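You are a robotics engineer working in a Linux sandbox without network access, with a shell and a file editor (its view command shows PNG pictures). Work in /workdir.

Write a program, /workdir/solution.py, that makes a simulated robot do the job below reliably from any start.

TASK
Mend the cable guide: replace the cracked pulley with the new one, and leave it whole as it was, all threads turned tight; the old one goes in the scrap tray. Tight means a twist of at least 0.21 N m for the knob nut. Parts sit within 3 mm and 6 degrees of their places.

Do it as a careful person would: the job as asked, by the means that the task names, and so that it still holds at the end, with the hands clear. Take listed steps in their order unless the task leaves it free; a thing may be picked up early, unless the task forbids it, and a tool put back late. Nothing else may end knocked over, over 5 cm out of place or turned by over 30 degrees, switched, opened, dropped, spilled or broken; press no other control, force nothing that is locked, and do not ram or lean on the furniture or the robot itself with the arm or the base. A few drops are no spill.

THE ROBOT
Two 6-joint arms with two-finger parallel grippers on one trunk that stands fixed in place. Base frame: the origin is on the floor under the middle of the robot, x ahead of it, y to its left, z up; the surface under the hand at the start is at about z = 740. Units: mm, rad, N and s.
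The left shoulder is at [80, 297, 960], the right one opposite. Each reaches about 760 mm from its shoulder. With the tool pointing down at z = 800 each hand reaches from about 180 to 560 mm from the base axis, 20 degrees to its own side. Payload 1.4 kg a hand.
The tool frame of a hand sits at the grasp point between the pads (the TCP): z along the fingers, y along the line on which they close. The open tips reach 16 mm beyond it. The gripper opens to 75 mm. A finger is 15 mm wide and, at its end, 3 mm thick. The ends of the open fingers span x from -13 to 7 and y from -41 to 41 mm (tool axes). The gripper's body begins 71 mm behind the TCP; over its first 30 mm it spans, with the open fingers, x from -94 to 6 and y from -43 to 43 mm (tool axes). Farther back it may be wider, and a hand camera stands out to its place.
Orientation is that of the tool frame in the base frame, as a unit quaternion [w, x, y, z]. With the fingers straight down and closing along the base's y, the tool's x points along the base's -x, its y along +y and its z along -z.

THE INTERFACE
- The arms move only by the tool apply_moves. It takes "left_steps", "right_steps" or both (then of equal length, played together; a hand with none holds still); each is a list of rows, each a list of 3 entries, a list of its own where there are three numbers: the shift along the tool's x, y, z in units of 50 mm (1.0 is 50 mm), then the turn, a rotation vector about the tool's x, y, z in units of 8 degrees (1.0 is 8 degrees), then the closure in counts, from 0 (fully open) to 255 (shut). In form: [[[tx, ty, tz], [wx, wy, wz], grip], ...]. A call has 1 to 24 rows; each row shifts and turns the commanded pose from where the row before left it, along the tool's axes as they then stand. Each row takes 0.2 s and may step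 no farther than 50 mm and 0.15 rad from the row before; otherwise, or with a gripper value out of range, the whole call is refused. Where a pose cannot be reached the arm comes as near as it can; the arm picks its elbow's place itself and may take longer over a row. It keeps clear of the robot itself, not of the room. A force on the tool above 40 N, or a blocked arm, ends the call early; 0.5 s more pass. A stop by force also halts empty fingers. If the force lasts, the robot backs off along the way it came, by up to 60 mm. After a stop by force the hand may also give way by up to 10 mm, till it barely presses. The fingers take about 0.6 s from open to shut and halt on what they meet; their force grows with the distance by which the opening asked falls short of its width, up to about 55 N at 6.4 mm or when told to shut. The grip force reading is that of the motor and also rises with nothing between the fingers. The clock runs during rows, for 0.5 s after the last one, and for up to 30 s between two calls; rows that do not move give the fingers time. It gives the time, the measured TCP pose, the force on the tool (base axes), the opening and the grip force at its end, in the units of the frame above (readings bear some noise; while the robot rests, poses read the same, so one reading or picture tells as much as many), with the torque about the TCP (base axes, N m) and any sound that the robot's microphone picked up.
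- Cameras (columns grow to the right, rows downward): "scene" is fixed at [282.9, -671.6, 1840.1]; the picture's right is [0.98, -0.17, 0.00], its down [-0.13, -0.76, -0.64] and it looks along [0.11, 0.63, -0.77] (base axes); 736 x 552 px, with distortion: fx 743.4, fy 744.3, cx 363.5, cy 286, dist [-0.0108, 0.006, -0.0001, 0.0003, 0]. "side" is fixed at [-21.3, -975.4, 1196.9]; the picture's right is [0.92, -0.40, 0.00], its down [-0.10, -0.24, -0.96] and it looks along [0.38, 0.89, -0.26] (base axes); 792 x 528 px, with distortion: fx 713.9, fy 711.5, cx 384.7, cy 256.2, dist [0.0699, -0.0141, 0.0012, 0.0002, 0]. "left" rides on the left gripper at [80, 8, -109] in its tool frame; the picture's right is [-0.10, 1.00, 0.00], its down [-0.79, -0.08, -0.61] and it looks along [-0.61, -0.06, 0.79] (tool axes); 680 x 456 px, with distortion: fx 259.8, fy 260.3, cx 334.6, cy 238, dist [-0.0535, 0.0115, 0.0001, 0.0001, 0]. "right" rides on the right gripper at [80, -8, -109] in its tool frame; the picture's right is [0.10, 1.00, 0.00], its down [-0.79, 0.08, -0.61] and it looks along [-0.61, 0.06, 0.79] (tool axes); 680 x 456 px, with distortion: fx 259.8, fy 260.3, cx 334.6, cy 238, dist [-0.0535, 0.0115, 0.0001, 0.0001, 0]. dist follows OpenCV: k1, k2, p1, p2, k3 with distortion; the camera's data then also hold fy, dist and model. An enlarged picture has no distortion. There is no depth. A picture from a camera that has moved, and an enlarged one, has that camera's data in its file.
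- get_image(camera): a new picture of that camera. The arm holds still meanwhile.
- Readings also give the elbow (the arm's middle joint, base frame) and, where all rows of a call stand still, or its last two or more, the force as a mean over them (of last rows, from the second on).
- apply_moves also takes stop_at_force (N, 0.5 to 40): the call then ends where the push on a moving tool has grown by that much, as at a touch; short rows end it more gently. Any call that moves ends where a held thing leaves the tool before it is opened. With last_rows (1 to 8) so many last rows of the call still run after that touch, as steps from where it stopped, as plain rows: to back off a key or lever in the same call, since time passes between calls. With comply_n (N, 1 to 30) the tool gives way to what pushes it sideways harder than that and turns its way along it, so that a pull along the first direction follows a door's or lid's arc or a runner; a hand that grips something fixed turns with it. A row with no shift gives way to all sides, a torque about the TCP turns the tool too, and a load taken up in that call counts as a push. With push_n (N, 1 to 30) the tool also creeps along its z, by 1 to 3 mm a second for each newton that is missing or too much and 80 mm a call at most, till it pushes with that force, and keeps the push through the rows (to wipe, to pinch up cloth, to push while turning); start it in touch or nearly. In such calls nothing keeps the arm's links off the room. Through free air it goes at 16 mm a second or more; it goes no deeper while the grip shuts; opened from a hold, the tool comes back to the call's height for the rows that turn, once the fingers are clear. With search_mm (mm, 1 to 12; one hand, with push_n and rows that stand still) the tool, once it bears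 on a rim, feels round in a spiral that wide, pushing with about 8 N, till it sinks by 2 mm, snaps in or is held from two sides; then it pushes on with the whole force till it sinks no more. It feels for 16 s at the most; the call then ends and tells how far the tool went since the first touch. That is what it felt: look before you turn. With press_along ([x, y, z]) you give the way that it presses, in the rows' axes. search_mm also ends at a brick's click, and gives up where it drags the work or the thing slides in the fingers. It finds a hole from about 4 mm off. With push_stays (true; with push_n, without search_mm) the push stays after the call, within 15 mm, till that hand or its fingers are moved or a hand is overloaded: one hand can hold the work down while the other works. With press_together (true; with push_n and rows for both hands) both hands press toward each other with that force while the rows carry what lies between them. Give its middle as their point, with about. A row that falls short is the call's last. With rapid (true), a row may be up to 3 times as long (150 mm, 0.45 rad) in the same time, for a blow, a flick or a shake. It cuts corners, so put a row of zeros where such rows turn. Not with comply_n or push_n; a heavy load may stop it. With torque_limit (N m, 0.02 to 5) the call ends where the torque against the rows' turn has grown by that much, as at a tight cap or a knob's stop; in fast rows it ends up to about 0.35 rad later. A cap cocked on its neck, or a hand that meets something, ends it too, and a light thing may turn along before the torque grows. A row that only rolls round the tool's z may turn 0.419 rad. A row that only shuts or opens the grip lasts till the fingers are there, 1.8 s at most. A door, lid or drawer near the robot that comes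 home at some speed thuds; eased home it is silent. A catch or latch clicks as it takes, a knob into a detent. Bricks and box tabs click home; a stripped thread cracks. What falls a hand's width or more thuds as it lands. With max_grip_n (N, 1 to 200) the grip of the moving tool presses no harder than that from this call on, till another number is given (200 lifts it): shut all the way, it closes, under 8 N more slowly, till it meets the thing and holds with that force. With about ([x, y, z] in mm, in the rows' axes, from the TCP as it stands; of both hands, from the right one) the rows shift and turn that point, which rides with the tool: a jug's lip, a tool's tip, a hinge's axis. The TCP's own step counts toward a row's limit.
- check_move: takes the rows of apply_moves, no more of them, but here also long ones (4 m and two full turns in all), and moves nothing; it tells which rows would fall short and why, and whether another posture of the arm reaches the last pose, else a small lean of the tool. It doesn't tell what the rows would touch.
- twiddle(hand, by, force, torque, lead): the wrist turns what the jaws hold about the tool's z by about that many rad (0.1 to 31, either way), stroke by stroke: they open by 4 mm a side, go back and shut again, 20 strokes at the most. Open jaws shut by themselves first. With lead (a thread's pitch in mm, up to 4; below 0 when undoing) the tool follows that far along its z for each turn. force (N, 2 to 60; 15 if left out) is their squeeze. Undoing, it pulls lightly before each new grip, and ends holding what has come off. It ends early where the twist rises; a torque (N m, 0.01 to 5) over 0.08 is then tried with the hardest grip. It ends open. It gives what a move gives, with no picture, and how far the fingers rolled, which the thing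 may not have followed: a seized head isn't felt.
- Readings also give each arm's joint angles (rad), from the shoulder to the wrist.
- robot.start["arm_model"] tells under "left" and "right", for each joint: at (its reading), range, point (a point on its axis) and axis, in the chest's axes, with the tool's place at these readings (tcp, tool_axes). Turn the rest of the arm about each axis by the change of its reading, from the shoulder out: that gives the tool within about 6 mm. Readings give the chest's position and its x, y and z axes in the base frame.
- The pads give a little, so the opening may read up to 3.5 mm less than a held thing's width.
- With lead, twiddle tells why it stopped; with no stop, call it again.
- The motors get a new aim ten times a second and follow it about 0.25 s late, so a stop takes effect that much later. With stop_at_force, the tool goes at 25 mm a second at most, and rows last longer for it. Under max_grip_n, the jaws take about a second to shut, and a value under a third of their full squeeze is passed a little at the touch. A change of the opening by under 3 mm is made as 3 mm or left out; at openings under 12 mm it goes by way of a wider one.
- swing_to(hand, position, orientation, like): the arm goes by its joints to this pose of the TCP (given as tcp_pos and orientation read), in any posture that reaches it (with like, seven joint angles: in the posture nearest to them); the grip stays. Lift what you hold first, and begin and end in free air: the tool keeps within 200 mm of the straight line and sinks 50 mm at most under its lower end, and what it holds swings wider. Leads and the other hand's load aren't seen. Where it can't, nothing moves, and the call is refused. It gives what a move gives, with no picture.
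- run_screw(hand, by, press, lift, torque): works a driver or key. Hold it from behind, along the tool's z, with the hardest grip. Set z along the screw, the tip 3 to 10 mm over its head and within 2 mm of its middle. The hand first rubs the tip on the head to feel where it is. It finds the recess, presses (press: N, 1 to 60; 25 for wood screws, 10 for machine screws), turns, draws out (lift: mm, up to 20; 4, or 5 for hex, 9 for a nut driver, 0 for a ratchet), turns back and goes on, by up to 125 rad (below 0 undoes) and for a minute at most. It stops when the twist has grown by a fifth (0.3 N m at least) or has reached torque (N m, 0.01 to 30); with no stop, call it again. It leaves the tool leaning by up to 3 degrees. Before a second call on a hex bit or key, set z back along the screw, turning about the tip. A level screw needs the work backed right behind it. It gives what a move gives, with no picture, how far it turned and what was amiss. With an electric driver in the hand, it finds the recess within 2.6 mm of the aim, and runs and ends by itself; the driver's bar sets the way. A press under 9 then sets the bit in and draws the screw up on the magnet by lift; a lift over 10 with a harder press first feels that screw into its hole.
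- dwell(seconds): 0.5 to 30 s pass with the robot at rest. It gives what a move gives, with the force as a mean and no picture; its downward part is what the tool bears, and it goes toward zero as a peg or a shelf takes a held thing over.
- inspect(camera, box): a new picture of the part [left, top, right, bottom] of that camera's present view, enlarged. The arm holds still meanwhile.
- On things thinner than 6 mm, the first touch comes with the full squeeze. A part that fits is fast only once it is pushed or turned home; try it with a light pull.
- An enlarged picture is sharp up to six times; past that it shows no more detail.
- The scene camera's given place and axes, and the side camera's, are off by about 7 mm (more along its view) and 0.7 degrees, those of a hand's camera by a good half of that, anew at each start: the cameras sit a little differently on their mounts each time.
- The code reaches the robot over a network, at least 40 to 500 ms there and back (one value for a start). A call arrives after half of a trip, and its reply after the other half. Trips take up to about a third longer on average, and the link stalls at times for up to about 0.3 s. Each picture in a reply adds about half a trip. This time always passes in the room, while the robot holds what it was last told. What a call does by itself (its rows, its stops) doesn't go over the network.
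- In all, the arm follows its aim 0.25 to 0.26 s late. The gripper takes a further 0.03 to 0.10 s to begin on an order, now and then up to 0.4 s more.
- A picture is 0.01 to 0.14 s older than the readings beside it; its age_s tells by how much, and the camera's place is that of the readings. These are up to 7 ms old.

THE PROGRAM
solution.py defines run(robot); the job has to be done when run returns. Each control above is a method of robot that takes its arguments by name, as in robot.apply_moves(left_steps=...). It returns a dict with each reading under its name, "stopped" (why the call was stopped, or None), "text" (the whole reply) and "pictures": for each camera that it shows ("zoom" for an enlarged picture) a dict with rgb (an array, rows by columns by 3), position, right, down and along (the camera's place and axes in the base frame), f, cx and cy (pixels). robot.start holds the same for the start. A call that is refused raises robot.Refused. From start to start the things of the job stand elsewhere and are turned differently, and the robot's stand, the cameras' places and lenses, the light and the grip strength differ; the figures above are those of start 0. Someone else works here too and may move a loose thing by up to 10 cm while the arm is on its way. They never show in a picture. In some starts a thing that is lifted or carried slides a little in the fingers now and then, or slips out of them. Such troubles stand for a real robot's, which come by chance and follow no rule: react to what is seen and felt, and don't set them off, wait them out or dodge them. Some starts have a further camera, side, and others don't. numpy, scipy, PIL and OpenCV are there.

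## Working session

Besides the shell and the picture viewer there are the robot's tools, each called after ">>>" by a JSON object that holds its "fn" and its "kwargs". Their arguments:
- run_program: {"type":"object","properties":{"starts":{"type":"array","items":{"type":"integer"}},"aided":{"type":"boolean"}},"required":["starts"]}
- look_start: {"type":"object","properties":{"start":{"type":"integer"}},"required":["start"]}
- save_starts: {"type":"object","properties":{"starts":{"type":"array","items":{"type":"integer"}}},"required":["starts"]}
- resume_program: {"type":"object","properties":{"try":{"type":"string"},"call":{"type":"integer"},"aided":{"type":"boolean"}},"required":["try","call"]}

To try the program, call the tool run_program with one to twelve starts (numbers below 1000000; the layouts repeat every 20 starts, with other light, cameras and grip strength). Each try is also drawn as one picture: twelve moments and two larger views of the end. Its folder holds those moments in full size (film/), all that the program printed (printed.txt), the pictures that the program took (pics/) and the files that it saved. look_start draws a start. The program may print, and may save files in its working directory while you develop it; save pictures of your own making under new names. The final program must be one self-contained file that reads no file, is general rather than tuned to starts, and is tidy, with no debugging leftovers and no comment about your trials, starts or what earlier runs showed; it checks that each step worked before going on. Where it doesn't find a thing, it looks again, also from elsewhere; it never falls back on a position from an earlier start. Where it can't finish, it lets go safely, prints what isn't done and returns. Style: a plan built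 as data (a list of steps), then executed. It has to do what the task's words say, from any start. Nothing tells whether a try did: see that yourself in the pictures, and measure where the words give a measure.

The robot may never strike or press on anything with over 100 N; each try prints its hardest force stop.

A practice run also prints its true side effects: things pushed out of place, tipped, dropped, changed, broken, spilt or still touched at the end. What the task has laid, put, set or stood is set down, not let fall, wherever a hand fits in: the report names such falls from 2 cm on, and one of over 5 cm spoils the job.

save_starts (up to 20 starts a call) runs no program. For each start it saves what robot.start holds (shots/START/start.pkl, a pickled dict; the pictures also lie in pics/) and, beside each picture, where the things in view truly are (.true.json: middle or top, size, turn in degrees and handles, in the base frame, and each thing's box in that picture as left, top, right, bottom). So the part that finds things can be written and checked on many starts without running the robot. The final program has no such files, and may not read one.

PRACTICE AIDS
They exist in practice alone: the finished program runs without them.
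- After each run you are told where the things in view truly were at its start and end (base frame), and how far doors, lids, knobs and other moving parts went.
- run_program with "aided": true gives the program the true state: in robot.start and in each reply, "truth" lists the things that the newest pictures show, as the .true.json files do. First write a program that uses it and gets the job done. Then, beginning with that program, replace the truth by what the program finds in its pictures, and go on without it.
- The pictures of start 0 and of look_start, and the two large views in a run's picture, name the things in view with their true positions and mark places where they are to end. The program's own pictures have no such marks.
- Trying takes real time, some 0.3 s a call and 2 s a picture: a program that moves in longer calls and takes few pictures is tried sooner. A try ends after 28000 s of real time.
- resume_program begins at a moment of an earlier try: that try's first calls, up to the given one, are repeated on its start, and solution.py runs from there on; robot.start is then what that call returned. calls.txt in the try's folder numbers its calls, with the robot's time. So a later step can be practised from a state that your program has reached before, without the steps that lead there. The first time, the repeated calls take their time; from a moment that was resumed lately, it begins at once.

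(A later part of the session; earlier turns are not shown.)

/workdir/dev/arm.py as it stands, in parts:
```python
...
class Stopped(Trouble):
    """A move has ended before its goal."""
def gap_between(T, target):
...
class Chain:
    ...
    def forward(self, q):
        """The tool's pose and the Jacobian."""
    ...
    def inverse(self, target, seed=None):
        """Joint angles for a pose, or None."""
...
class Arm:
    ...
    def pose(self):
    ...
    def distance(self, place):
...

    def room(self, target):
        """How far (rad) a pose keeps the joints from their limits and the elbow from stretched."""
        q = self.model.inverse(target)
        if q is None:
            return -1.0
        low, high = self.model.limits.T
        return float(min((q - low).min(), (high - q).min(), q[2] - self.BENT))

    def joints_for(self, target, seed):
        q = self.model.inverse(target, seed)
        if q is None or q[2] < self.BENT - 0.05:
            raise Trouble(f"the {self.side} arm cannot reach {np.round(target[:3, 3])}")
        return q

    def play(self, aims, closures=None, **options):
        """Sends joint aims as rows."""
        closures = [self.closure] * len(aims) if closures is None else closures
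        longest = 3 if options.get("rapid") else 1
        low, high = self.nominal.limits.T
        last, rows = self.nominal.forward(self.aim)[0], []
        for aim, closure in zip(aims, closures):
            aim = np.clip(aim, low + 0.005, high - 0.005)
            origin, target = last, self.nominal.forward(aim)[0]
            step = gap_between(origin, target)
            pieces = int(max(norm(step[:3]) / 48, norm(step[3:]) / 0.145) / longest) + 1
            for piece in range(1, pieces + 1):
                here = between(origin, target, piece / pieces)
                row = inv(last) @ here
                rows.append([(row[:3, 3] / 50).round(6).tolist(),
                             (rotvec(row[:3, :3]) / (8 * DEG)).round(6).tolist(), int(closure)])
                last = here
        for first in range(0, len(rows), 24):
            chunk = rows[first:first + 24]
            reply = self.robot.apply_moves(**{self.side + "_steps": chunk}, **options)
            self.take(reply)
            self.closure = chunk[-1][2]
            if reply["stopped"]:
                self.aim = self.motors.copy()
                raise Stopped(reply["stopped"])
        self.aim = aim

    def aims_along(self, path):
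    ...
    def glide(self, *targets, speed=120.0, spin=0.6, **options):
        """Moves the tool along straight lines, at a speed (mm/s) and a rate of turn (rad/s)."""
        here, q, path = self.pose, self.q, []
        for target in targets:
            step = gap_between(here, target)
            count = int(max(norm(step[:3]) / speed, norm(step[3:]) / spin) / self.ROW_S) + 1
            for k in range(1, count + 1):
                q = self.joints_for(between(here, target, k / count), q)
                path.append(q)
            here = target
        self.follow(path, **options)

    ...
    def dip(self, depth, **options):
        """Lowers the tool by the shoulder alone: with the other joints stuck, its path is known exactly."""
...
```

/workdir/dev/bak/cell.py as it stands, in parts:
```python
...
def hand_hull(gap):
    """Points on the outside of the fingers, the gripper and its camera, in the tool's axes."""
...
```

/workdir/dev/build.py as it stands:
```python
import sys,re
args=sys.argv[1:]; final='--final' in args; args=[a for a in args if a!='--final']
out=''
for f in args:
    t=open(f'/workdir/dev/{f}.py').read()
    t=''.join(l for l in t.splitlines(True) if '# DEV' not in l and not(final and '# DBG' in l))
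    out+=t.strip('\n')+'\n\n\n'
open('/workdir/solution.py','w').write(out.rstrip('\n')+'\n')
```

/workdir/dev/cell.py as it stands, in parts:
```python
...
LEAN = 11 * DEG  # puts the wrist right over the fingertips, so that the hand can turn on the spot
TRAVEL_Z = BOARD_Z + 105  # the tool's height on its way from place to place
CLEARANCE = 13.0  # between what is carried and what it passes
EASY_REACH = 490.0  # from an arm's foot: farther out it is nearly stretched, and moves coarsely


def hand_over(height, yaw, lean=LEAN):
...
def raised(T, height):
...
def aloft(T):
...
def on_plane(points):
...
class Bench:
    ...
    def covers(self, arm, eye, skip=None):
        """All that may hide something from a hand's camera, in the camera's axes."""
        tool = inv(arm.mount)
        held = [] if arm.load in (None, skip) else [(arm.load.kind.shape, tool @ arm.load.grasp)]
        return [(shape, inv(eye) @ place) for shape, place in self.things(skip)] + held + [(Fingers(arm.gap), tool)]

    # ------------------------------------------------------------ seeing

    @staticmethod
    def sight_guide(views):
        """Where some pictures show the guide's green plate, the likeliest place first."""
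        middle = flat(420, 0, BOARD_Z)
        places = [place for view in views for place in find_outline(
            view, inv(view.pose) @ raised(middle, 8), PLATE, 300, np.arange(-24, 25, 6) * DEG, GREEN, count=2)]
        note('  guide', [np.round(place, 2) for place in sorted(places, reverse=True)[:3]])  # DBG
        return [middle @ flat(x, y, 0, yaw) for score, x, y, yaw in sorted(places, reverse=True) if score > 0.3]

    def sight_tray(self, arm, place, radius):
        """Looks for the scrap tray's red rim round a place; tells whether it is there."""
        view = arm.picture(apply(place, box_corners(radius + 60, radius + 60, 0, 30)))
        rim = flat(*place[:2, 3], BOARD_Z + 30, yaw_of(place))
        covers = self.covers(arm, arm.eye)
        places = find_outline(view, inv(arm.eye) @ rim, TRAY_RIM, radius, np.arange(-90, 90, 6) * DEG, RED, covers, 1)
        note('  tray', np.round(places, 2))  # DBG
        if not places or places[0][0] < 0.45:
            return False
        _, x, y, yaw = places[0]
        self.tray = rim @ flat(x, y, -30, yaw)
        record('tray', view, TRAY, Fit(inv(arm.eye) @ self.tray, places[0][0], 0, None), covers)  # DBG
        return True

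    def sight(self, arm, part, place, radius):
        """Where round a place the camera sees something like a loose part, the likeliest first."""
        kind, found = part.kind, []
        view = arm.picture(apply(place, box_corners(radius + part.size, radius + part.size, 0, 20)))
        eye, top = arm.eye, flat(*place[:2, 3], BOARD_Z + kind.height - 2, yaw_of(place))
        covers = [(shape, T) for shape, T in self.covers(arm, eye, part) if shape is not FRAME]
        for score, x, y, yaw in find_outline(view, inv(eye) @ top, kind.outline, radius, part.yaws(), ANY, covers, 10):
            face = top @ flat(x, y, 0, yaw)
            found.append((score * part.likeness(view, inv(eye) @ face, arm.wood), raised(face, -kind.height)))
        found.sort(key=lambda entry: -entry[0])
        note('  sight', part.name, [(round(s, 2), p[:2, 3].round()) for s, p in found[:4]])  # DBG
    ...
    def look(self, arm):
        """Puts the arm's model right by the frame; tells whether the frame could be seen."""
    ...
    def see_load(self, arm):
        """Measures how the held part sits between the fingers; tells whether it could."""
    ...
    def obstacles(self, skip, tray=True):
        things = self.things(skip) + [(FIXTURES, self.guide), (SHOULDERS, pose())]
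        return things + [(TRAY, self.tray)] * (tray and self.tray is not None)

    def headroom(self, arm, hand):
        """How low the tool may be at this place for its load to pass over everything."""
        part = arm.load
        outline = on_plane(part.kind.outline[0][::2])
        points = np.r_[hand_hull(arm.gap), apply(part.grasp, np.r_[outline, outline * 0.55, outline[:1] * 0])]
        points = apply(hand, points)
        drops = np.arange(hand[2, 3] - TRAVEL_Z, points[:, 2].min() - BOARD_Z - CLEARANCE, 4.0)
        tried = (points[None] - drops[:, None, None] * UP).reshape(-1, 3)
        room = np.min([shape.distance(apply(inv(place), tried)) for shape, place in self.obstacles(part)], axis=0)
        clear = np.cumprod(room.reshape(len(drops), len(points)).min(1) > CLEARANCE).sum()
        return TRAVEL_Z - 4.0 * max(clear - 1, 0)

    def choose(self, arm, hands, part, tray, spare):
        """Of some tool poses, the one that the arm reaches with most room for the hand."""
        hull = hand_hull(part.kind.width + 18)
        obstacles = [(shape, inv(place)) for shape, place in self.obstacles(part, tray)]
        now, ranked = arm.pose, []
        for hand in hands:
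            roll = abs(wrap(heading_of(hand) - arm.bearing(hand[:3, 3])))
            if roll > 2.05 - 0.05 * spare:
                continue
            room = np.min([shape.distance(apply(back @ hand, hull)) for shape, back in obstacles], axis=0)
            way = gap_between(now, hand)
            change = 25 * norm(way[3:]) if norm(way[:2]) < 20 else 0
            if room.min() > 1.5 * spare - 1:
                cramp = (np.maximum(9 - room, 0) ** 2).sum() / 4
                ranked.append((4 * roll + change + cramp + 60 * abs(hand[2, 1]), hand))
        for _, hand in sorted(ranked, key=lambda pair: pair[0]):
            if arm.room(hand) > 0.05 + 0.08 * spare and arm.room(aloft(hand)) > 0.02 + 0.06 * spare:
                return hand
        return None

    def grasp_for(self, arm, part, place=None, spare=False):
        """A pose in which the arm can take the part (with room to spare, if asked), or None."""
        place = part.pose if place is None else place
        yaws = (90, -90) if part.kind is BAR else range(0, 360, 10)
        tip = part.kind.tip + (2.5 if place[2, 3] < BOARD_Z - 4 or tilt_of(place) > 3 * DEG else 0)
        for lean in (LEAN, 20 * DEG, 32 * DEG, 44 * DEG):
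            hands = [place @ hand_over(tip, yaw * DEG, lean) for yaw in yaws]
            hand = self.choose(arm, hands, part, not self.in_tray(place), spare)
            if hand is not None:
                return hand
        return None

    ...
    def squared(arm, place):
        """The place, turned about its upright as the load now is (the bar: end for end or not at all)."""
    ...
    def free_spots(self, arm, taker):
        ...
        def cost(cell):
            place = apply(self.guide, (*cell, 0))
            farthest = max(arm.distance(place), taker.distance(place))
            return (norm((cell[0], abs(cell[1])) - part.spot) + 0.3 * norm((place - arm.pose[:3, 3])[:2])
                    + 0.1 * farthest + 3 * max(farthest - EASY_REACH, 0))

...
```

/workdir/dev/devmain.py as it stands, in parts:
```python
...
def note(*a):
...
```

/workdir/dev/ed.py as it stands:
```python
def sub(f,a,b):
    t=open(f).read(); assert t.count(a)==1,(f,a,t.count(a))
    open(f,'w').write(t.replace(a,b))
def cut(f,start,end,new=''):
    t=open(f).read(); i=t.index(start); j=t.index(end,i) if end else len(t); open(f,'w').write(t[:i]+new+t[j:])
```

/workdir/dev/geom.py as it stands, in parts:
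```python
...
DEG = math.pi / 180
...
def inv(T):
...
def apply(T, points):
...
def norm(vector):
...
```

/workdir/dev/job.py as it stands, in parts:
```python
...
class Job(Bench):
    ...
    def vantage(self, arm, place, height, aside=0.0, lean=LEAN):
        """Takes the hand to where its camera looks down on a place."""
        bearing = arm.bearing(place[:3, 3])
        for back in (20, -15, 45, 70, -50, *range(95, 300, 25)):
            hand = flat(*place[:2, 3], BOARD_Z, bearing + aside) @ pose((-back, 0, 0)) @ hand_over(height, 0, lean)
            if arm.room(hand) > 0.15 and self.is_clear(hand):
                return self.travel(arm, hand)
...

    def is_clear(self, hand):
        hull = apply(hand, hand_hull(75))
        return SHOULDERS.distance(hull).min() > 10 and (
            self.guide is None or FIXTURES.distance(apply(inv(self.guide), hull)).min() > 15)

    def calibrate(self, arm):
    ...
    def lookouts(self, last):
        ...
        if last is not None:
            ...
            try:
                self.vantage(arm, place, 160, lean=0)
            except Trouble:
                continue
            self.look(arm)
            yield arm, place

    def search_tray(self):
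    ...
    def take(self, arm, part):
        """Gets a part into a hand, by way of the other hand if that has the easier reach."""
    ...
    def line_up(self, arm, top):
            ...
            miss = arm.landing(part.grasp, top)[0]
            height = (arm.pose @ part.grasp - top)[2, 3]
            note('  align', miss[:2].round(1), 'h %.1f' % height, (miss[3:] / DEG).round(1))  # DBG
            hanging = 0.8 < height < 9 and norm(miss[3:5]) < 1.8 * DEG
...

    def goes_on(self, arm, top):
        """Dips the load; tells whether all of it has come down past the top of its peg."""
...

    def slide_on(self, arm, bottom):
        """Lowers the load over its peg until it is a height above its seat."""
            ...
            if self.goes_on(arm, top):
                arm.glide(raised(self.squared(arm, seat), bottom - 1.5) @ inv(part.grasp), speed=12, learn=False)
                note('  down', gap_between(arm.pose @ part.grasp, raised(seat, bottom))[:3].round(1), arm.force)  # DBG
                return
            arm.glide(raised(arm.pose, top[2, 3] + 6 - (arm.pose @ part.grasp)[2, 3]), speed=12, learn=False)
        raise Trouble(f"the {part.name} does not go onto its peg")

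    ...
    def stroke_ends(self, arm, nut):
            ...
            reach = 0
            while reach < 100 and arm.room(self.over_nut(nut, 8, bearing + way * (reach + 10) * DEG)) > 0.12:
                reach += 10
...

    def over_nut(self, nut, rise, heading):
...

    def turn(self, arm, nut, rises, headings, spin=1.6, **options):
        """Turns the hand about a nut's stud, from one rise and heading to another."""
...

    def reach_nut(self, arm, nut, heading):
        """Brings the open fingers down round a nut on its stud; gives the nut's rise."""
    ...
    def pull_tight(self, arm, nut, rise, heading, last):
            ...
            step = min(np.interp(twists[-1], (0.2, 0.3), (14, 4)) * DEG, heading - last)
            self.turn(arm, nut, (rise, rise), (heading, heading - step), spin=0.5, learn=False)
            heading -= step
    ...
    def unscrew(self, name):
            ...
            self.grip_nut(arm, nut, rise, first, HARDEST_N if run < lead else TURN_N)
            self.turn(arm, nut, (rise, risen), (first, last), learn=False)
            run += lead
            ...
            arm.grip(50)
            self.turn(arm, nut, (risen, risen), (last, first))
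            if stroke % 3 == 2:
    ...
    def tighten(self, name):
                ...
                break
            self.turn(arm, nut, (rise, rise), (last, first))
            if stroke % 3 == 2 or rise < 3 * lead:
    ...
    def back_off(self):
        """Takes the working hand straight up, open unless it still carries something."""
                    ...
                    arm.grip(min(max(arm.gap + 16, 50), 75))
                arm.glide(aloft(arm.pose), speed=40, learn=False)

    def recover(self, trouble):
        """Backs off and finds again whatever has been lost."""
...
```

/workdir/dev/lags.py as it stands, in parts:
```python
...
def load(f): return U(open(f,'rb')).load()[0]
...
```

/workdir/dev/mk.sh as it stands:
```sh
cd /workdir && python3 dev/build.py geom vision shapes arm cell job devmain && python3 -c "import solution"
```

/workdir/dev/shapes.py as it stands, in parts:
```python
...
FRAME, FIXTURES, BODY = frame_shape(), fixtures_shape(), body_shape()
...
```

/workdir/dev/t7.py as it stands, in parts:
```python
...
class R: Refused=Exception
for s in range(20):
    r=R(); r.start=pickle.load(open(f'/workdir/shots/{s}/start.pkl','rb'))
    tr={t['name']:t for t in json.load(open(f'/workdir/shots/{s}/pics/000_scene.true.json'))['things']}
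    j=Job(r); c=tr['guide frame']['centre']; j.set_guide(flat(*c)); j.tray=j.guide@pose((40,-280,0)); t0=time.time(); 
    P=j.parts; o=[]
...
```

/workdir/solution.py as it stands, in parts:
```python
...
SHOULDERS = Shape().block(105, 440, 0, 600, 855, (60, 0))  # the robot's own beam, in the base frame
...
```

```bash
cd /workdir/dev; cat > p2.py <<'EOF'
from ed import *
# ---- arm
cut('arm.py','    def room(self, target):','    def joints_for(','''    def room(self, target, gap):
        """How far a pose keeps the joints from their limits (rad) and the hand from the body (in 100 mm)."""
        q = self.model.inverse(target)
        if q is None:
            return -1.0
        low, high = self.model.limits.T
        body = BODY.distance(apply(self.nominal.forward(q)[0], hand_hull(gap))).min()
        return float(min((q - low).min(), (high - q).min(), q[2] - self.BENT, body / 100))

''')
sub('arm.py','''            if reply["stopped"]:
                self.aim = self.motors.copy()
                raise Stopped(reply["stopped"])
        self.aim = aim
''','''            if reply["stopped"] or "out of reach" in reply["text"]:
                self.aim = self.motors.copy()
                raise Stopped(reply["stopped"] or f"the way is out of the {self.side} arm's reach")
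        self.aim = aim

    def renew_aim(self):
        """Gives the arm its aim afresh, in free air: after a stop, rows start from a pose not known exactly."""
        aim = self.q + self.lag_middle
        T = self.nominal.forward(aim)[0]
        x, y, z, w = Rotation.from_matrix(T[:3, :3]).as_quat().tolist()
        with suppress(self.robot.Refused):
            self.take(self.robot.swing_to(hand=self.side, position=T[:3, 3].tolist(), orientation=[w, x, y, z],
                                          like=np.insert(aim, 2, 0).tolist()))
            self.aim = aim
''')
sub('arm.py','''> 30:
                raise Stopped(''','''> 30:
                self.aim = self.motors.copy()
                raise Stopped(''')
sub('arm.py','''            step = gap_between(here, target)
            count = int(''','''            step = gap_between(here, target)
            if path and norm(step) < 1e-3:
                continue
            count = int(''')
# ---- cell
sub('cell.py','(SHOULDERS, pose())','(BODY, pose())')
sub('cell.py','''        return TRAVEL_Z - 4.0 * max(clear - 1, 0)
''','''        height = TRAVEL_Z - 4.0 * max(clear - 1, 0)
        while height < TRAVEL_Z and -1 < arm.room(raised(hand, height - hand[2, 3]), arm.gap) < 0.03:
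            height += 4
        return height
''')
sub('cell.py','''        hull = hand_hull(part.kind.width + 18)
''','''        gap = part.kind.width + 18
        hull = hand_hull(gap)
''')
sub('cell.py','''arm.room(hand) > 0.05 + 0.08 * spare and arm.room(aloft(hand)) > 0.02 + 0.06 * spare''','''arm.room(hand, gap) > 0.05 + 0.08 * spare and arm.room(aloft(hand), gap) > 0.02 + 0.06 * spare''')
sub('cell.py','''        for lean in (LEAN, 20 * DEG, 32 * DEG, 44 * DEG):
''','''        for lean in (LEAN, *np.array([20, 0, 32, -12, 44, -25]) * DEG):
''')
sub('cell.py','''                    + 0.1 * farthest + 3 * max(farthest - EASY_REACH, 0))''','''                    + 0.1 * farthest + 3 * max(farthest - EASY_REACH, 0) + 3 * max(CLOSE_X - place[0], 0))''')
sub('cell.py','''moves coarsely
''','''moves coarsely
CLOSE_X = 260.0  # nearer to the robot than this, its own body is in the hand's way
''')
# ---- job
sub('job.py','''            if arm.room(hand) > 0.15 and self.is_clear(hand):''','''            if arm.room(hand, 75) > 0.15 and self.is_clear(hand):''')
sub('job.py','''        hull = apply(hand, hand_hull(75))
        return SHOULDERS.distance(hull).min() > 10 and (
            self.guide is None or FIXTURES.distance(apply(inv(self.guide), hull)).min() > 15)
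''','''        return self.guide is None or FIXTURES.distance(apply(inv(self.guide) @ hand, hand_hull(75))).min() > 15
''')
sub('job.py','''bearing + way * (reach + 10) * DEG)) > 0.12''','''bearing + way * (reach + 10) * DEG), 50) > 0.12''')
cut('job.py','    def goes_on(self, arm, top):','    def slide_on(','''    @staticmethod
    def height_over(arm, place):
        """How high the load hangs over a pose."""
        return (arm.pose @ arm.load.grasp - place)[2, 3]

    def goes_on(self, arm, top):
        """Dips the load and pushes it straight on; tells whether all of it has passed the top of its peg."""
        part = arm.load
        for depth in (4, 6):
            arm.dip(self.height_over(arm, top) + depth, learn=False)
            note('  dipped', gap_between(arm.pose @ part.grasp, top)[:3].round(1), arm.force)  # DBG
            if self.height_over(arm, top) < -1:
                break
        arm.glide(raised(top, -8) @ inv(part.grasp), speed=10, learn=False)
        self.see_load(arm)
        note('  pushed', gap_between(arm.pose @ part.grasp, top)[:3].round(1), arm.force)  # DBG
        return apply(arm.pose @ part.grasp, on_plane(part.kind.outline[0]))[:, 2].max() < top[2, 3] - 2

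    def push_home(self, arm, seat):
        for depth in (1.5, 5, 9):
            arm.glide(raised(self.squared(arm, seat), -depth) @ inv(arm.load.grasp), speed=12, learn=False)
            note('  down', gap_between(arm.pose @ arm.load.grasp, seat)[:3].round(1), arm.force)  # DBG
            if self.height_over(arm, seat) < 2.5:
                return

''')
sub('job.py','''                arm.glide(raised(self.squared(arm, seat), bottom - 1.5) @ inv(part.grasp), speed=12, learn=False)
                note('  down', gap_between(arm.pose @ part.grasp, raised(seat, bottom))[:3].round(1), arm.force)  # DBG
                return
            arm.glide(raised(arm.pose, top[2, 3] + 6 - (arm.pose @ part.grasp)[2, 3]), speed=12, learn=False)
''','''                return self.push_home(arm, raised(seat, bottom))
            arm.glide(raised(arm.pose, 6 - self.height_over(arm, top)), speed=12, learn=False)
''')
sub('job.py','''            height = (arm.pose @ part.grasp - top)[2, 3]
''','''            height = self.height_over(arm, top)
''')
cut('job.py','    def turn(self, arm, nut, rises','    def reach_nut(','''    def round_nut(self, nut, rises, headings):
        """Poses that turn the hand about a nut's stud, from one rise and heading to another."""
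        count = int(abs(headings[1] - headings[0]) / 0.3) + 1
        stages = zip(*(np.linspace(*ends, count + 1)[1:] for ends in (rises, headings)))
        return [self.over_nut(nut, *stage) for stage in stages]

    def turn(self, arm, nut, rises, headings, spin=1.6):
        arm.glide(*self.round_nut(nut, rises, headings), spin=spin, rapid=spin > 0.7, learn=False)

    def turn_back(self, arm, nut, rise, headings):
        """Takes the open hand back for a new stroke, with the fingertips well over the bar."""
        over = rise + 8 * (rise < 4)
        if over > rise:
            arm.glide(self.over_nut(nut, over, headings[0]), speed=30)
        arm.glide(*self.round_nut(nut, (over, over), headings), self.over_nut(nut, rise, headings[1]),
                  speed=30, spin=1.6, rapid=True)

''')
sub('job.py','(heading, heading - step), spin=0.5, learn=False)','(heading, heading - step), spin=0.5)')
sub('job.py','self.turn(arm, nut, (rise, risen), (first, last), learn=False)','self.turn(arm, nut, (rise, risen), (first, last))')
sub('job.py','self.turn(arm, nut, (risen, risen), (last, first))','self.turn_back(arm, nut, risen, (last, first))')
sub('job.py','(first, last), learn=False)','(first, last))')
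sub('job.py','self.turn(arm, nut, (rise, rise), (last, first))','self.turn_back(arm, nut, rise, (last, first))')
sub('job.py','''                arm.glide(aloft(arm.pose), speed=40, learn=False)
''','''                arm.glide(aloft(arm.pose), speed=40, learn=False)
                arm.renew_aim()
''')
EOF
python3 p2.py; sed -i 's/SHOULDERS/BODY/' t15.py; sh mk.sh && python3 t15.py 024_start1 | cut -c1-120 | head -90
```

```text
('left', 40, 11, 1, -60)     J340: 82 B250: -6 B220: -6 B210:-14 B260:-10 B250:-10 B230:-10
('left', 40, 11, 1, 60)      J350: 88 B250: -6 B210:-12 B220:-10 B260:-10 B250:-10 B220:-10
('left', 40, 11, 1, 180)     B250: -6 B240: -6 B210:-13 B250:-10 B260:-10 B220:-10 B210:-13
('left', 40, 11, 1, 300)     B230: -6 B200:-20 B230:-10 B270:-10 B240:-10 B200:-20 B230: -6
('left', 40, 11, 1, 450)     B200: -9 B200:-10 B180:-21 B240:-10 B200:-16 B200:-12 J340: 76
('left', 40, 11, 100, -60)   J350: 92 J350: 92 B180:-12 B180:-12 B170:-12 J350: 88 J350: 88
('left', 40, 11, 100, 60)    J350: 92 B180: -9 B180:-12 B180:-12 B170:-12 B180:-12 J180:-12
('left', 40, 11, 100, 180)   B180: -9 B180:-12 B180:-13 B200: -1 B170:-12 B180:-12 J180:-12
('left', 40, 11, 100, 300)   B180:-12 B180:-12 B180:-12 B240:  0 B180:-12 B180:-12 B180:-12
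('left', 40, 11, 100, 450)   J190: -5 B170:-10 B170:-12 B150:-13 B140:-13 B170:-12 J340: 92
('right', 70, -10, 1, -450)  B240:-11 B220: -7    -     B130:-29 B160:-27 B200:-16 B210:-15
('right', 70, -10, 1, -300)  B250: -5 B220: -9 B190:-22 B170:-17 B200:-12 B220: -9 B250: -5
('right', 70, -10, 1, -180)  B210:-17 B200:-20 B170:-21 B180:-23 B220: -7 B260:-10 B280: -7
('right', 70, -10, 1, -60)   B200:-20 B190:-17 B160:-27 B200:-16 B230: -6 B280: -7 B280:-10
('right', 70, -10, 1, 60)    B200:-14 B180:-20 J350: 78 J350: 83 B250: -1 B280:-10 B270:-16
('right', 70, 0, 160, -450)     -        -     J350:120 J350:140 J350:154    -     J140: 33
('right', 70, 0, 160, -300)  B180: 12 B170:  8 B150:  8 B170: 34 B160: 16 B170:  8 B180: 12
('right', 70, 0, 160, -180)  B150: 20    -     J350:141 J350:139    -        -        -    
('right', 70, 0, 160, -60)   J350:124 J350:135 J350:160 J350:127 J350:114 J350:104 J350:104
('right', 70, 0, 160, 60)    J350:129 J350:142 J350:151 J350:123 J350:106 J350:104 J350:110
('right', 70, 11, 1, -450)   J340: 76 B220: -6 B200:-16 B240:-10 B180:-21 B220: -8 B210:-11
('right', 70, 11, 1, -300)   B240: -3 B220: -9 B240:-10 B260:-10 B230:-10 B220: -9 B240: -3
('right', 70, 11, 1, -180)   B220:-11 B220:-10 B260:-10 B250:-10 B220:-11 B250: -3 B260: -3
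('right', 70, 11, 1, -60)    B220:-10 B250:-10 B260:-10 B220:-10 B230: -4 B260: -3 J350: 88
('right', 70, 11, 1, 60)     B230:-10 B250:-10 B260:-10 B220:-10 B240:  0 B260: -3 J350: 92
('right', 70, 11, 40, -450)  J340: 76 B210:-10    -     B150:-21 B180:-17 B210:-17 B210:-10
('right', 70, 11, 40, -300)  B220:-12 B210:-17 B210:-15 B220:-17 B210:-15 B210:-17 B220:-12
('right', 70, 11, 40, -180)  B220:-11 B210:-17 B190:-14 B200:-17 B220:-11 B230: -4 B230: -4
('right', 70, 11, 40, -60)   B210:-17 B210:-12 B180:-17 B210:-17 B210:-16 B230: -4 J350: 88
('right', 70, 11, 40, 60)    B210:-16 B200:-15 B190:-17 B220:-10 B220:-11 B220: -8 J350: 92
('right', 70, 11, 100, -450) J340: 92 B190:-11 B140:-13 B140:-13 B170:-12 B190:-12 J190: -9
('right', 70, 11, 100, -300) B200: -9 B200:-12 B190:-12 B240:  0 B190:-12 B200:-12 B200: -9
('right', 70, 11, 100, -180) B200:-12 B190:-12 B170:-12 B200: -1 B200:-12 B190:-12 B190: -9
('right', 70, 11, 100, -60)  B190:-12 B190:-12 B170:-12 B190:-12 B200:-12 B190: -9 J350: 92
('right', 70, 11, 100, 60)   J350: 88 J350: 88 B180:-12 B190:-12 B200:-10 J350: 92 J350: 92
('right', 70, 30, 1, -450)   J350:116 B220:-12 B220:-27 B290:-29 B210:-27 B220: -8 J280: 45
('right', 70, 30, 1, -300)   J350:115 B220:-15 B280:-32 B310:-27 B270:-42 B220: -9 J350:115
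('right', 70, 30, 1, -180)   J280: 10 B260:-32 B310:-27 B290:-34 B220:-31 B230: -3 J350:115
('right', 70, 30, 1, -60)    J260:-31 B290:-29 B310:-27 B250:-52 B220:-11 B230:  2 J350:122
('right', 70, 30, 1, 60)     B280:-28 B300:-27 B300:-30 B230:-54 B230: -3 B220: -2 J350:128
Counter({"the arm would meet the robot's body": 215, 'joint  at its end ( is at the shoulder)': 55, 'ok': 9, 'joint ,  a
```

```bash
cd /workdir/dev; cat > p3.py <<'EOF'
from ed import *
sub('job.py','''            except Trouble:
                continue
            self.look(arm)
''','''            except Trouble:
                self.back_off()
                continue
            self.look(arm)
''')
EOF
python3 p3.py; sh mk.sh; python3 t7.py
```

```text
0 482 115 | nut l 200 >[ 10 135]l-10/11:1.52 | nut l 199 >[ -50 -120]l-40/11:1.18 | cov l-90/11:1.28 >[-100    0]l-90/11:1.88 | col l-19/11:1.31 >[-50 135]l-10/11:1.87 | old r59/32:0.98 l-59/11:1.33 >[-120 -135]r40/11:1.67 r20/11:1.18 | new l20/11:0.92 | on l-60/11:1.33 l-20/11:1.31 l-90/11:1.28 l-20/11:1.41 l-30/11:1.05 3s
1 332 -85 | nut r 200 >[ 10 135]r50/11:1.42 | nut r 200 >[  10 -135]r20/11:2.26 | cov r90/11:1.96 >[-90   0]r90/11:2.31 | col r40/11:1.98 >[ -50 -135]r70/11:2.50 | old r59/11:2.00 r-9/11:2.14 | new l-59/11:2.44 >[-70 120]r80/11:1.78 | on r60/11:2.00 r39/11:1.98 r90/11:1.96 r40/11:1.75 r29/11:2.09 2s
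2 382 115 | nut l 200 >[ 10 135]l-10/11:2.06 | nut l 200 >[  10 -135]l-40/11:1.34 | cov l-90/11:1.83 >[-100    0]l-90/11:2.27 | col l-30/11:1.86 >[-50 135]l-10/11:2.34 | old r50/20:1.14 l-59/11:1.87 >[-110 -135]r80/11:1.99 r20/11:1.80 | new l10/11:1.98 | on l-59/11:1.87 l-29/11:1.86 l-90/11:1.83 l-20/11:1.94 l-40/11:1.65 2s
3 432 15 | nut l 200 >[ 10 135]l-19/11:1.67 | nut r 200 >[  10 -135]r29/11:1.60 | cov l-90/11:1.22 >[-100    0]l-90/11:1.76 | col l-40/11:1.25 >[-50 135]l-19/11:1.97 | old r59/11:1.11 r0/11:1.65 | new l0/11:2.10 | on l-59/11:1.27 l-39/11:1.25 l-90/11:1.22 l-29/11:1.43 r29/11:1.32 1s
4 382 65 | nut l 200 >[ 10 135]l-19/11:2.01 | nut l 200 >[   0 -135]l-50/11:1.10 | cov l-90/11:1.69 >[-100    0]l-90/11:2.12 | col l-40/11:1.71 >[-50 135]l-19/11:2.28 | old r59/11:1.12 r9/11:1.88 | new l0/11:1.72 | on l-59/11:1.73 l-39/11:1.71 l-90/11:1.69 l-29/11:1.83 l-40/11:1.45 1s
5 382 15 | nut l 200 >[ 10 135]l-19/11:1.92 | nut r 200 >[  10 -135]r29/11:1.85 | cov l-90/11:1.50 >[-100    0]l-90/11:1.94 | col l-40/11:1.52 >[-50 135]l-30/11:2.19 | old r59/11:1.41 r9/11:1.92 | new l0/11:1.62 | on l-59/11:1.54 l-40/11:1.52 l-90/11:1.50 l-39/11:1.69 r39/11:1.58 1s
6 432 -35 | nut l 200 >[ 10 135]l-30/11:1.54 | nut r 200 >[  10 -135]r20/11:1.71 | cov r90/11:1.31 >[-100    0]r90/11:1.84 | col r40/11:1.34 >[ -50 -135]r20/11:2.01 | old r59/11:1.36 r0/11:1.66 | new l0/11:1.53 >[-110  135]r59/11:1.21 | on r59/11:1.36 r40/11:1.34 r90/11:1.31 l-40/11:1.23 r29/11:1.50 1s
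7 332 65 | nut l 200 >[ 10 135]l-19/11:2.23 | nut l 200 >[  10 -135]l-50/11:1.31 | cov l-90/11:1.90 >[-90   0]l-90/11:2.24 | col l-40/11:1.92 >[-50 135]l-69/11:2.47 | old r59/11:1.38 r19/11:2.12 | new l59/11:2.50 | on l-60/11:1.94 l-39/11:1.92 l-90/11:1.90 l-30/11:2.04 l-50/11:1.67 1s
8 432 15 | nut l 199 >[ 10 135]l-19/11:1.67 | nut r 200 >[  10 -135]r29/11:1.60 | cov l-90/11:1.22 >[-100    0]l-90/11:1.76 | col l-40/11:1.25 >[-50 135]l-19/11:1.97 | old r59/11:1.12 r0/11:1.65 | new l70/11:1.61 | on l-60/11:1.27 l-39/11:1.25 l-90/11:1.22 l-29/11:1.43 r29/11:1.32 1s
9 332 15 | nut l 200 >[ 10 135]l-30/11:2.14 | nut r 200 >[  10 -135]r29/11:2.07 | cov l-90/11:1.72 >[-90   0]l-90/11:2.05 | col l-50/11:1.74 >[-50 135]l-69/11:2.37 | old r59/11:1.63 r9/11:2.16 | new l70/11:2.20 | on l-60/11:1.75 l-50/11:1.74 l-90/11:1.72 l-40/11:1.90 r39/11:1.79 1s
10 382 65 | nut l 200 >[ 10 135]l-19/11:2.01 | nut l 200 >[   0 -135]l-50/11:1.10 | cov l-90/11:1.69 >[-100    0]l-90/11:2.12 | col l-40/11:1.71 >[-50 135]l-19/11:2.28 | old r59/11:1.12 r9/11:1.88 | new l0/11:1.93 | on l-59/11:1.73 l-39/11:1.71 l-90/11:1.69 l-29/11:1.83 l-40/11:1.45 1s
11 432 -85 | nut r 200 >[  10 -135]r10/11:1.78 | nut r 200 >[ -50 -120]r20/11:2.06 | cov r90/11:1.50 >[-100    0]r90/11:2.00 | col r29/11:1.53 >[-50 135]r50/11:1.23 | old r59/11:1.54 r-9/11:1.63 | new l-10/11:1.85 >[-110  135]r50/11:1.51 | on r59/11:1.54 r30/11:1.53 r90/11:1.50 r39/11:1.27 r20/11:1.63 1s
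12 432 115 | nut l 200 >[ 10 135]l-10/11:1.81 | nut l 200 >[   0 -135]l-40/11:1.10 | cov l-90/11:1.58 >[-100    0]l-90/11:2.09 | col l-30/11:1.61 >[-50 135]l-10/11:2.11 | old r59/32:1.29 l-59/11:1.63 >[-110 -135]r50/11:1.82 r19/11:1.53 | new l80/11:1.53 | on l-60/11:1.63 l-29/11:1.61 l-90/11:1.58 l-20/11:1.70 l-30/11:1.39 2s
13 382 -35 | nut l 200 >[ 10 135]l-30/11:1.80 | nut r 200 >[  10 -135]r20/11:1.96 | cov r90/11:1.58 >[-100    0]r90/11:2.01 | col r40/11:1.60 >[ -50 -135]r29/11:2.23 | old r59/11:1.62 r0/11:1.93 | new l0/11:2.20 >[-110  135]r80/11:1.40 | on r59/11:1.62 r39/11:1.60 r90/11:1.58 l-40/11:1.50 r29/11:1.75 2s
14 382 -85 | nut r 200 >[ 10 135]r50/11:1.17 | nut r 200 >[  10 -135]r10/11:2.04 | cov r90/11:1.75 >[-100    0]r90/11:2.18 | col r29/11:1.77 >[ -50 -135]r20/11:2.31 | old r59/11:1.79 r-9/11:1.90 | new l-80/11:1.85 >[-110  135]r80/11:1.68 | on r59/11:1.79 r29/11:1.77 r90/11:1.75 r40/11:1.54 r29/11:1.88 2s
15 482 -35 | nut l 200 >[ 10 135]l-19/11:1.22 | nut r 200 >[  10 -135]r20/11:1.41 | cov r90/11:0.94 >[-100    0]r90/11:1.62 | col r29/11:0.98 >[ -50 -135]r20/11:1.76 | old r59/11:1.01 r0/11:1.33 | new l0/11:0.87 >[-120  120]r50/11:1.11 | on r59/11:1.01 r29/11:0.98 r90/11:0.94 l-29/11:0.83 r29/11:1.18 2s
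16 382 -85 | nut r 200 >[ 10 135]r50/11:1.17 | nut r 200 >[  10 -135]r10/11:2.04 | cov r90/11:1.75 >[-100    0]r90/11:2.19 | col r29/11:1.77 >[ -50 -135]r20/11:2.31 | old r59/11:1.79 r-9/11:1.90 | new l-59/11:1.80 >[-110  135]r80/11:1.68 | on r59/11:1.79 r29/11:1.77 r90/11:1.75 r40/11:1.54 r29/11:1.88 2s
17 332 15 | nut l 199 >[ 10 135]l-30/11:2.14 | nut r 200 >[  10 -135]r29/11:2.07 | cov l-90/11:1.71 >[-90   0]l-90/11:2.05 | col l-50/11:1.74 >[-50 135]l-69/11:2.37 | old r59/11:1.63 r9/11:2.16 | new l10/11:2.19 | on l-59/11:1.75 l-49/11:1.74 l-90/11:1.71 l-40/11:1.90 r39/11:1.79 1s
18 432 65 | nut l 200 >[ 10 135]l-10/11:1.76 | nut l 200 >[ -50 -120]l-50/11:1.20 | cov l-90/11:1.43 >[-100    0]l-90/11:1.94 | col l-30/11:1.46 >[-50 135]l-19/11:2.06 | old r50/20:1.17 l-59/11:1.48 >[-120 -135]r50/11:2.04 r9/11:1.61 | new l0/11:1.50 | on l-59/11:1.48 l-29/11:1.46 l-90/11:1.43 l-29/11:1.59 l-40/11:1.17 2s
19 432 65 | nut l 200 >[ 10 135]l-10/11:1.76 | nut l 200 >[ -50 -120]l-50/11:1.20 | cov l-90/11:1.43 >[-100    0]l-90/11:1.94 | col l-30/11:1.46 >[-50 135]l-19/11:2.06 | old r50/20:1.17 l-59/11:1.47 >[-120 -135]r50/11:2.04 r9/11:1.61 | new l0/11:1.31 | on l-59/11:1.47 l-29/11:1.46 l-90/11:1.43 l-29/11:1.58 l-40/11:1.17 2s
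```

```bash
cd /workdir/dev; sed -e "s/j.set_guide(flat(\*c))/j.set_guide(flat(c[0]-18,*c[1:]))/; s/for s in range(20)/for s in (1,7,9,17)/" t7.py > t7b.py; python3 t7b.py;  sed -e "s/j.set_guide(flat(\*c))/j.set_guide(flat(c[0]+18,*c[1:]))/; s/for s in range(20)/for s in (0,15,12,11)/" t7.py > t7c.py; python3 t7c.py
```

```text
1 332 -85 | nut r 200 >[ 10 135]r50/11:1.50 | nut r 200 >[  10 -135]r20/11:2.34 | cov r90/11:2.03 >[ -60 -165]r90/11:2.64 | col r40/11:2.05 >[-50 135]r80/11:1.70 | old r59/11:2.07 r-9/11:2.22 | new l-69/11:2.44 >[ 70 165]r50/11:1.02 | on r59/11:2.07 r39/11:2.05 r90/11:2.03 r50/11:1.82 r29/11:2.16 3s
7 332 65 | nut l 200 >[ 10 135]l-19/11:2.31 | nut l 200 >[  10 -135]l-50/11:1.39 | cov l-90/11:1.96 >[ -60 -165]l-90/11:1.45 | col l-40/11:1.99 >[-50 135]l-80/11:2.54 | old r59/11:1.45 r19/11:2.20 | new l59/11:2.50 | on l-60/11:2.00 l-40/11:1.99 l-90/11:1.96 l-40/11:2.11 l-50/11:1.74 1s
9 332 15 | nut l 200 >[ 10 135]l-30/11:2.21 | nut r 199 >[  10 -135]r29/11:2.14 | cov l-90/11:1.78 >[ -60 -165]l-90/11:1.10 | col l-50/11:1.80 >[-50 135]l-80/11:2.43 | old r59/11:1.70 r9/11:2.25 | new l70/11:2.20 | on l-60/11:1.82 l-50/11:1.80 l-90/11:1.78 l-40/11:1.96 r50/11:1.86 1s
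17 332 15 | nut l 200 >[ 10 135]l-30/11:2.21 | nut r 200 >[  10 -135]r29/11:2.14 | cov l-90/11:1.78 >[ -60 -165]l-90/11:1.10 | col l-50/11:1.80 >[-50 135]l-80/11:2.43 | old r59/11:1.70 r9/11:2.25 | new l10/11:2.19 | on l-59/11:1.82 l-50/11:1.80 l-90/11:1.78 l-40/11:1.96 r50/11:1.86 1s
0 482 115 | nut l 200 >[ 10 135]l-10/11:1.40 | nut l 200 >[ -60 -120]l-40/11:1.13 | cov l-90/11:1.14 >[-100    0]l-90/11:1.79 | col l-19/11:1.18 >[-50 135]l-10/11:1.77 | old r59/32:0.81 l-59/11:1.20 >[-130 -135]r40/11:1.63 r20/11:1.02 | new l20/11:0.92 | on l-60/11:1.20 l-20/11:1.18 l-90/11:1.14 l-20/11:1.28 l-30/11:0.88 3sTraceback (most recent call last):
  File "/workdir/dev/t7c.py", line 24, in <module>
    p=P[nme]; a=j.fitter(p); e=j.stroke_ends(a,p); o.append('| nut %s %d'%(a.side[0],(e[1]-e[0])/DEG)); p.pose=raised(p.pose,8); by(a,a,p,j.over_nut(p,8,e[1]))
                               ~~~~~~~~~~~~~^^^^^
  File "/workdir/solution.py", line 1579, in stroke_ends
    raise Trouble(f"the {arm.side} hand has no room to turn the {nut.name}")
solution.Trouble: the left hand has no room to turn the left nut
```

```bash
cd /workdir; echo '{}' > dev/cfg.json; sh dev/mk.sh; grep -n "self.turn(" solution.py
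```

```text
1636:            self.turn(arm, nut, (rise, rise), (heading, heading - step), spin=0.5)
1673:            self.turn(arm, nut, (rise, risen), (first, last))
1746:                self.turn(arm, nut, (rise, rise - lead - 0.5), (first, last))
```

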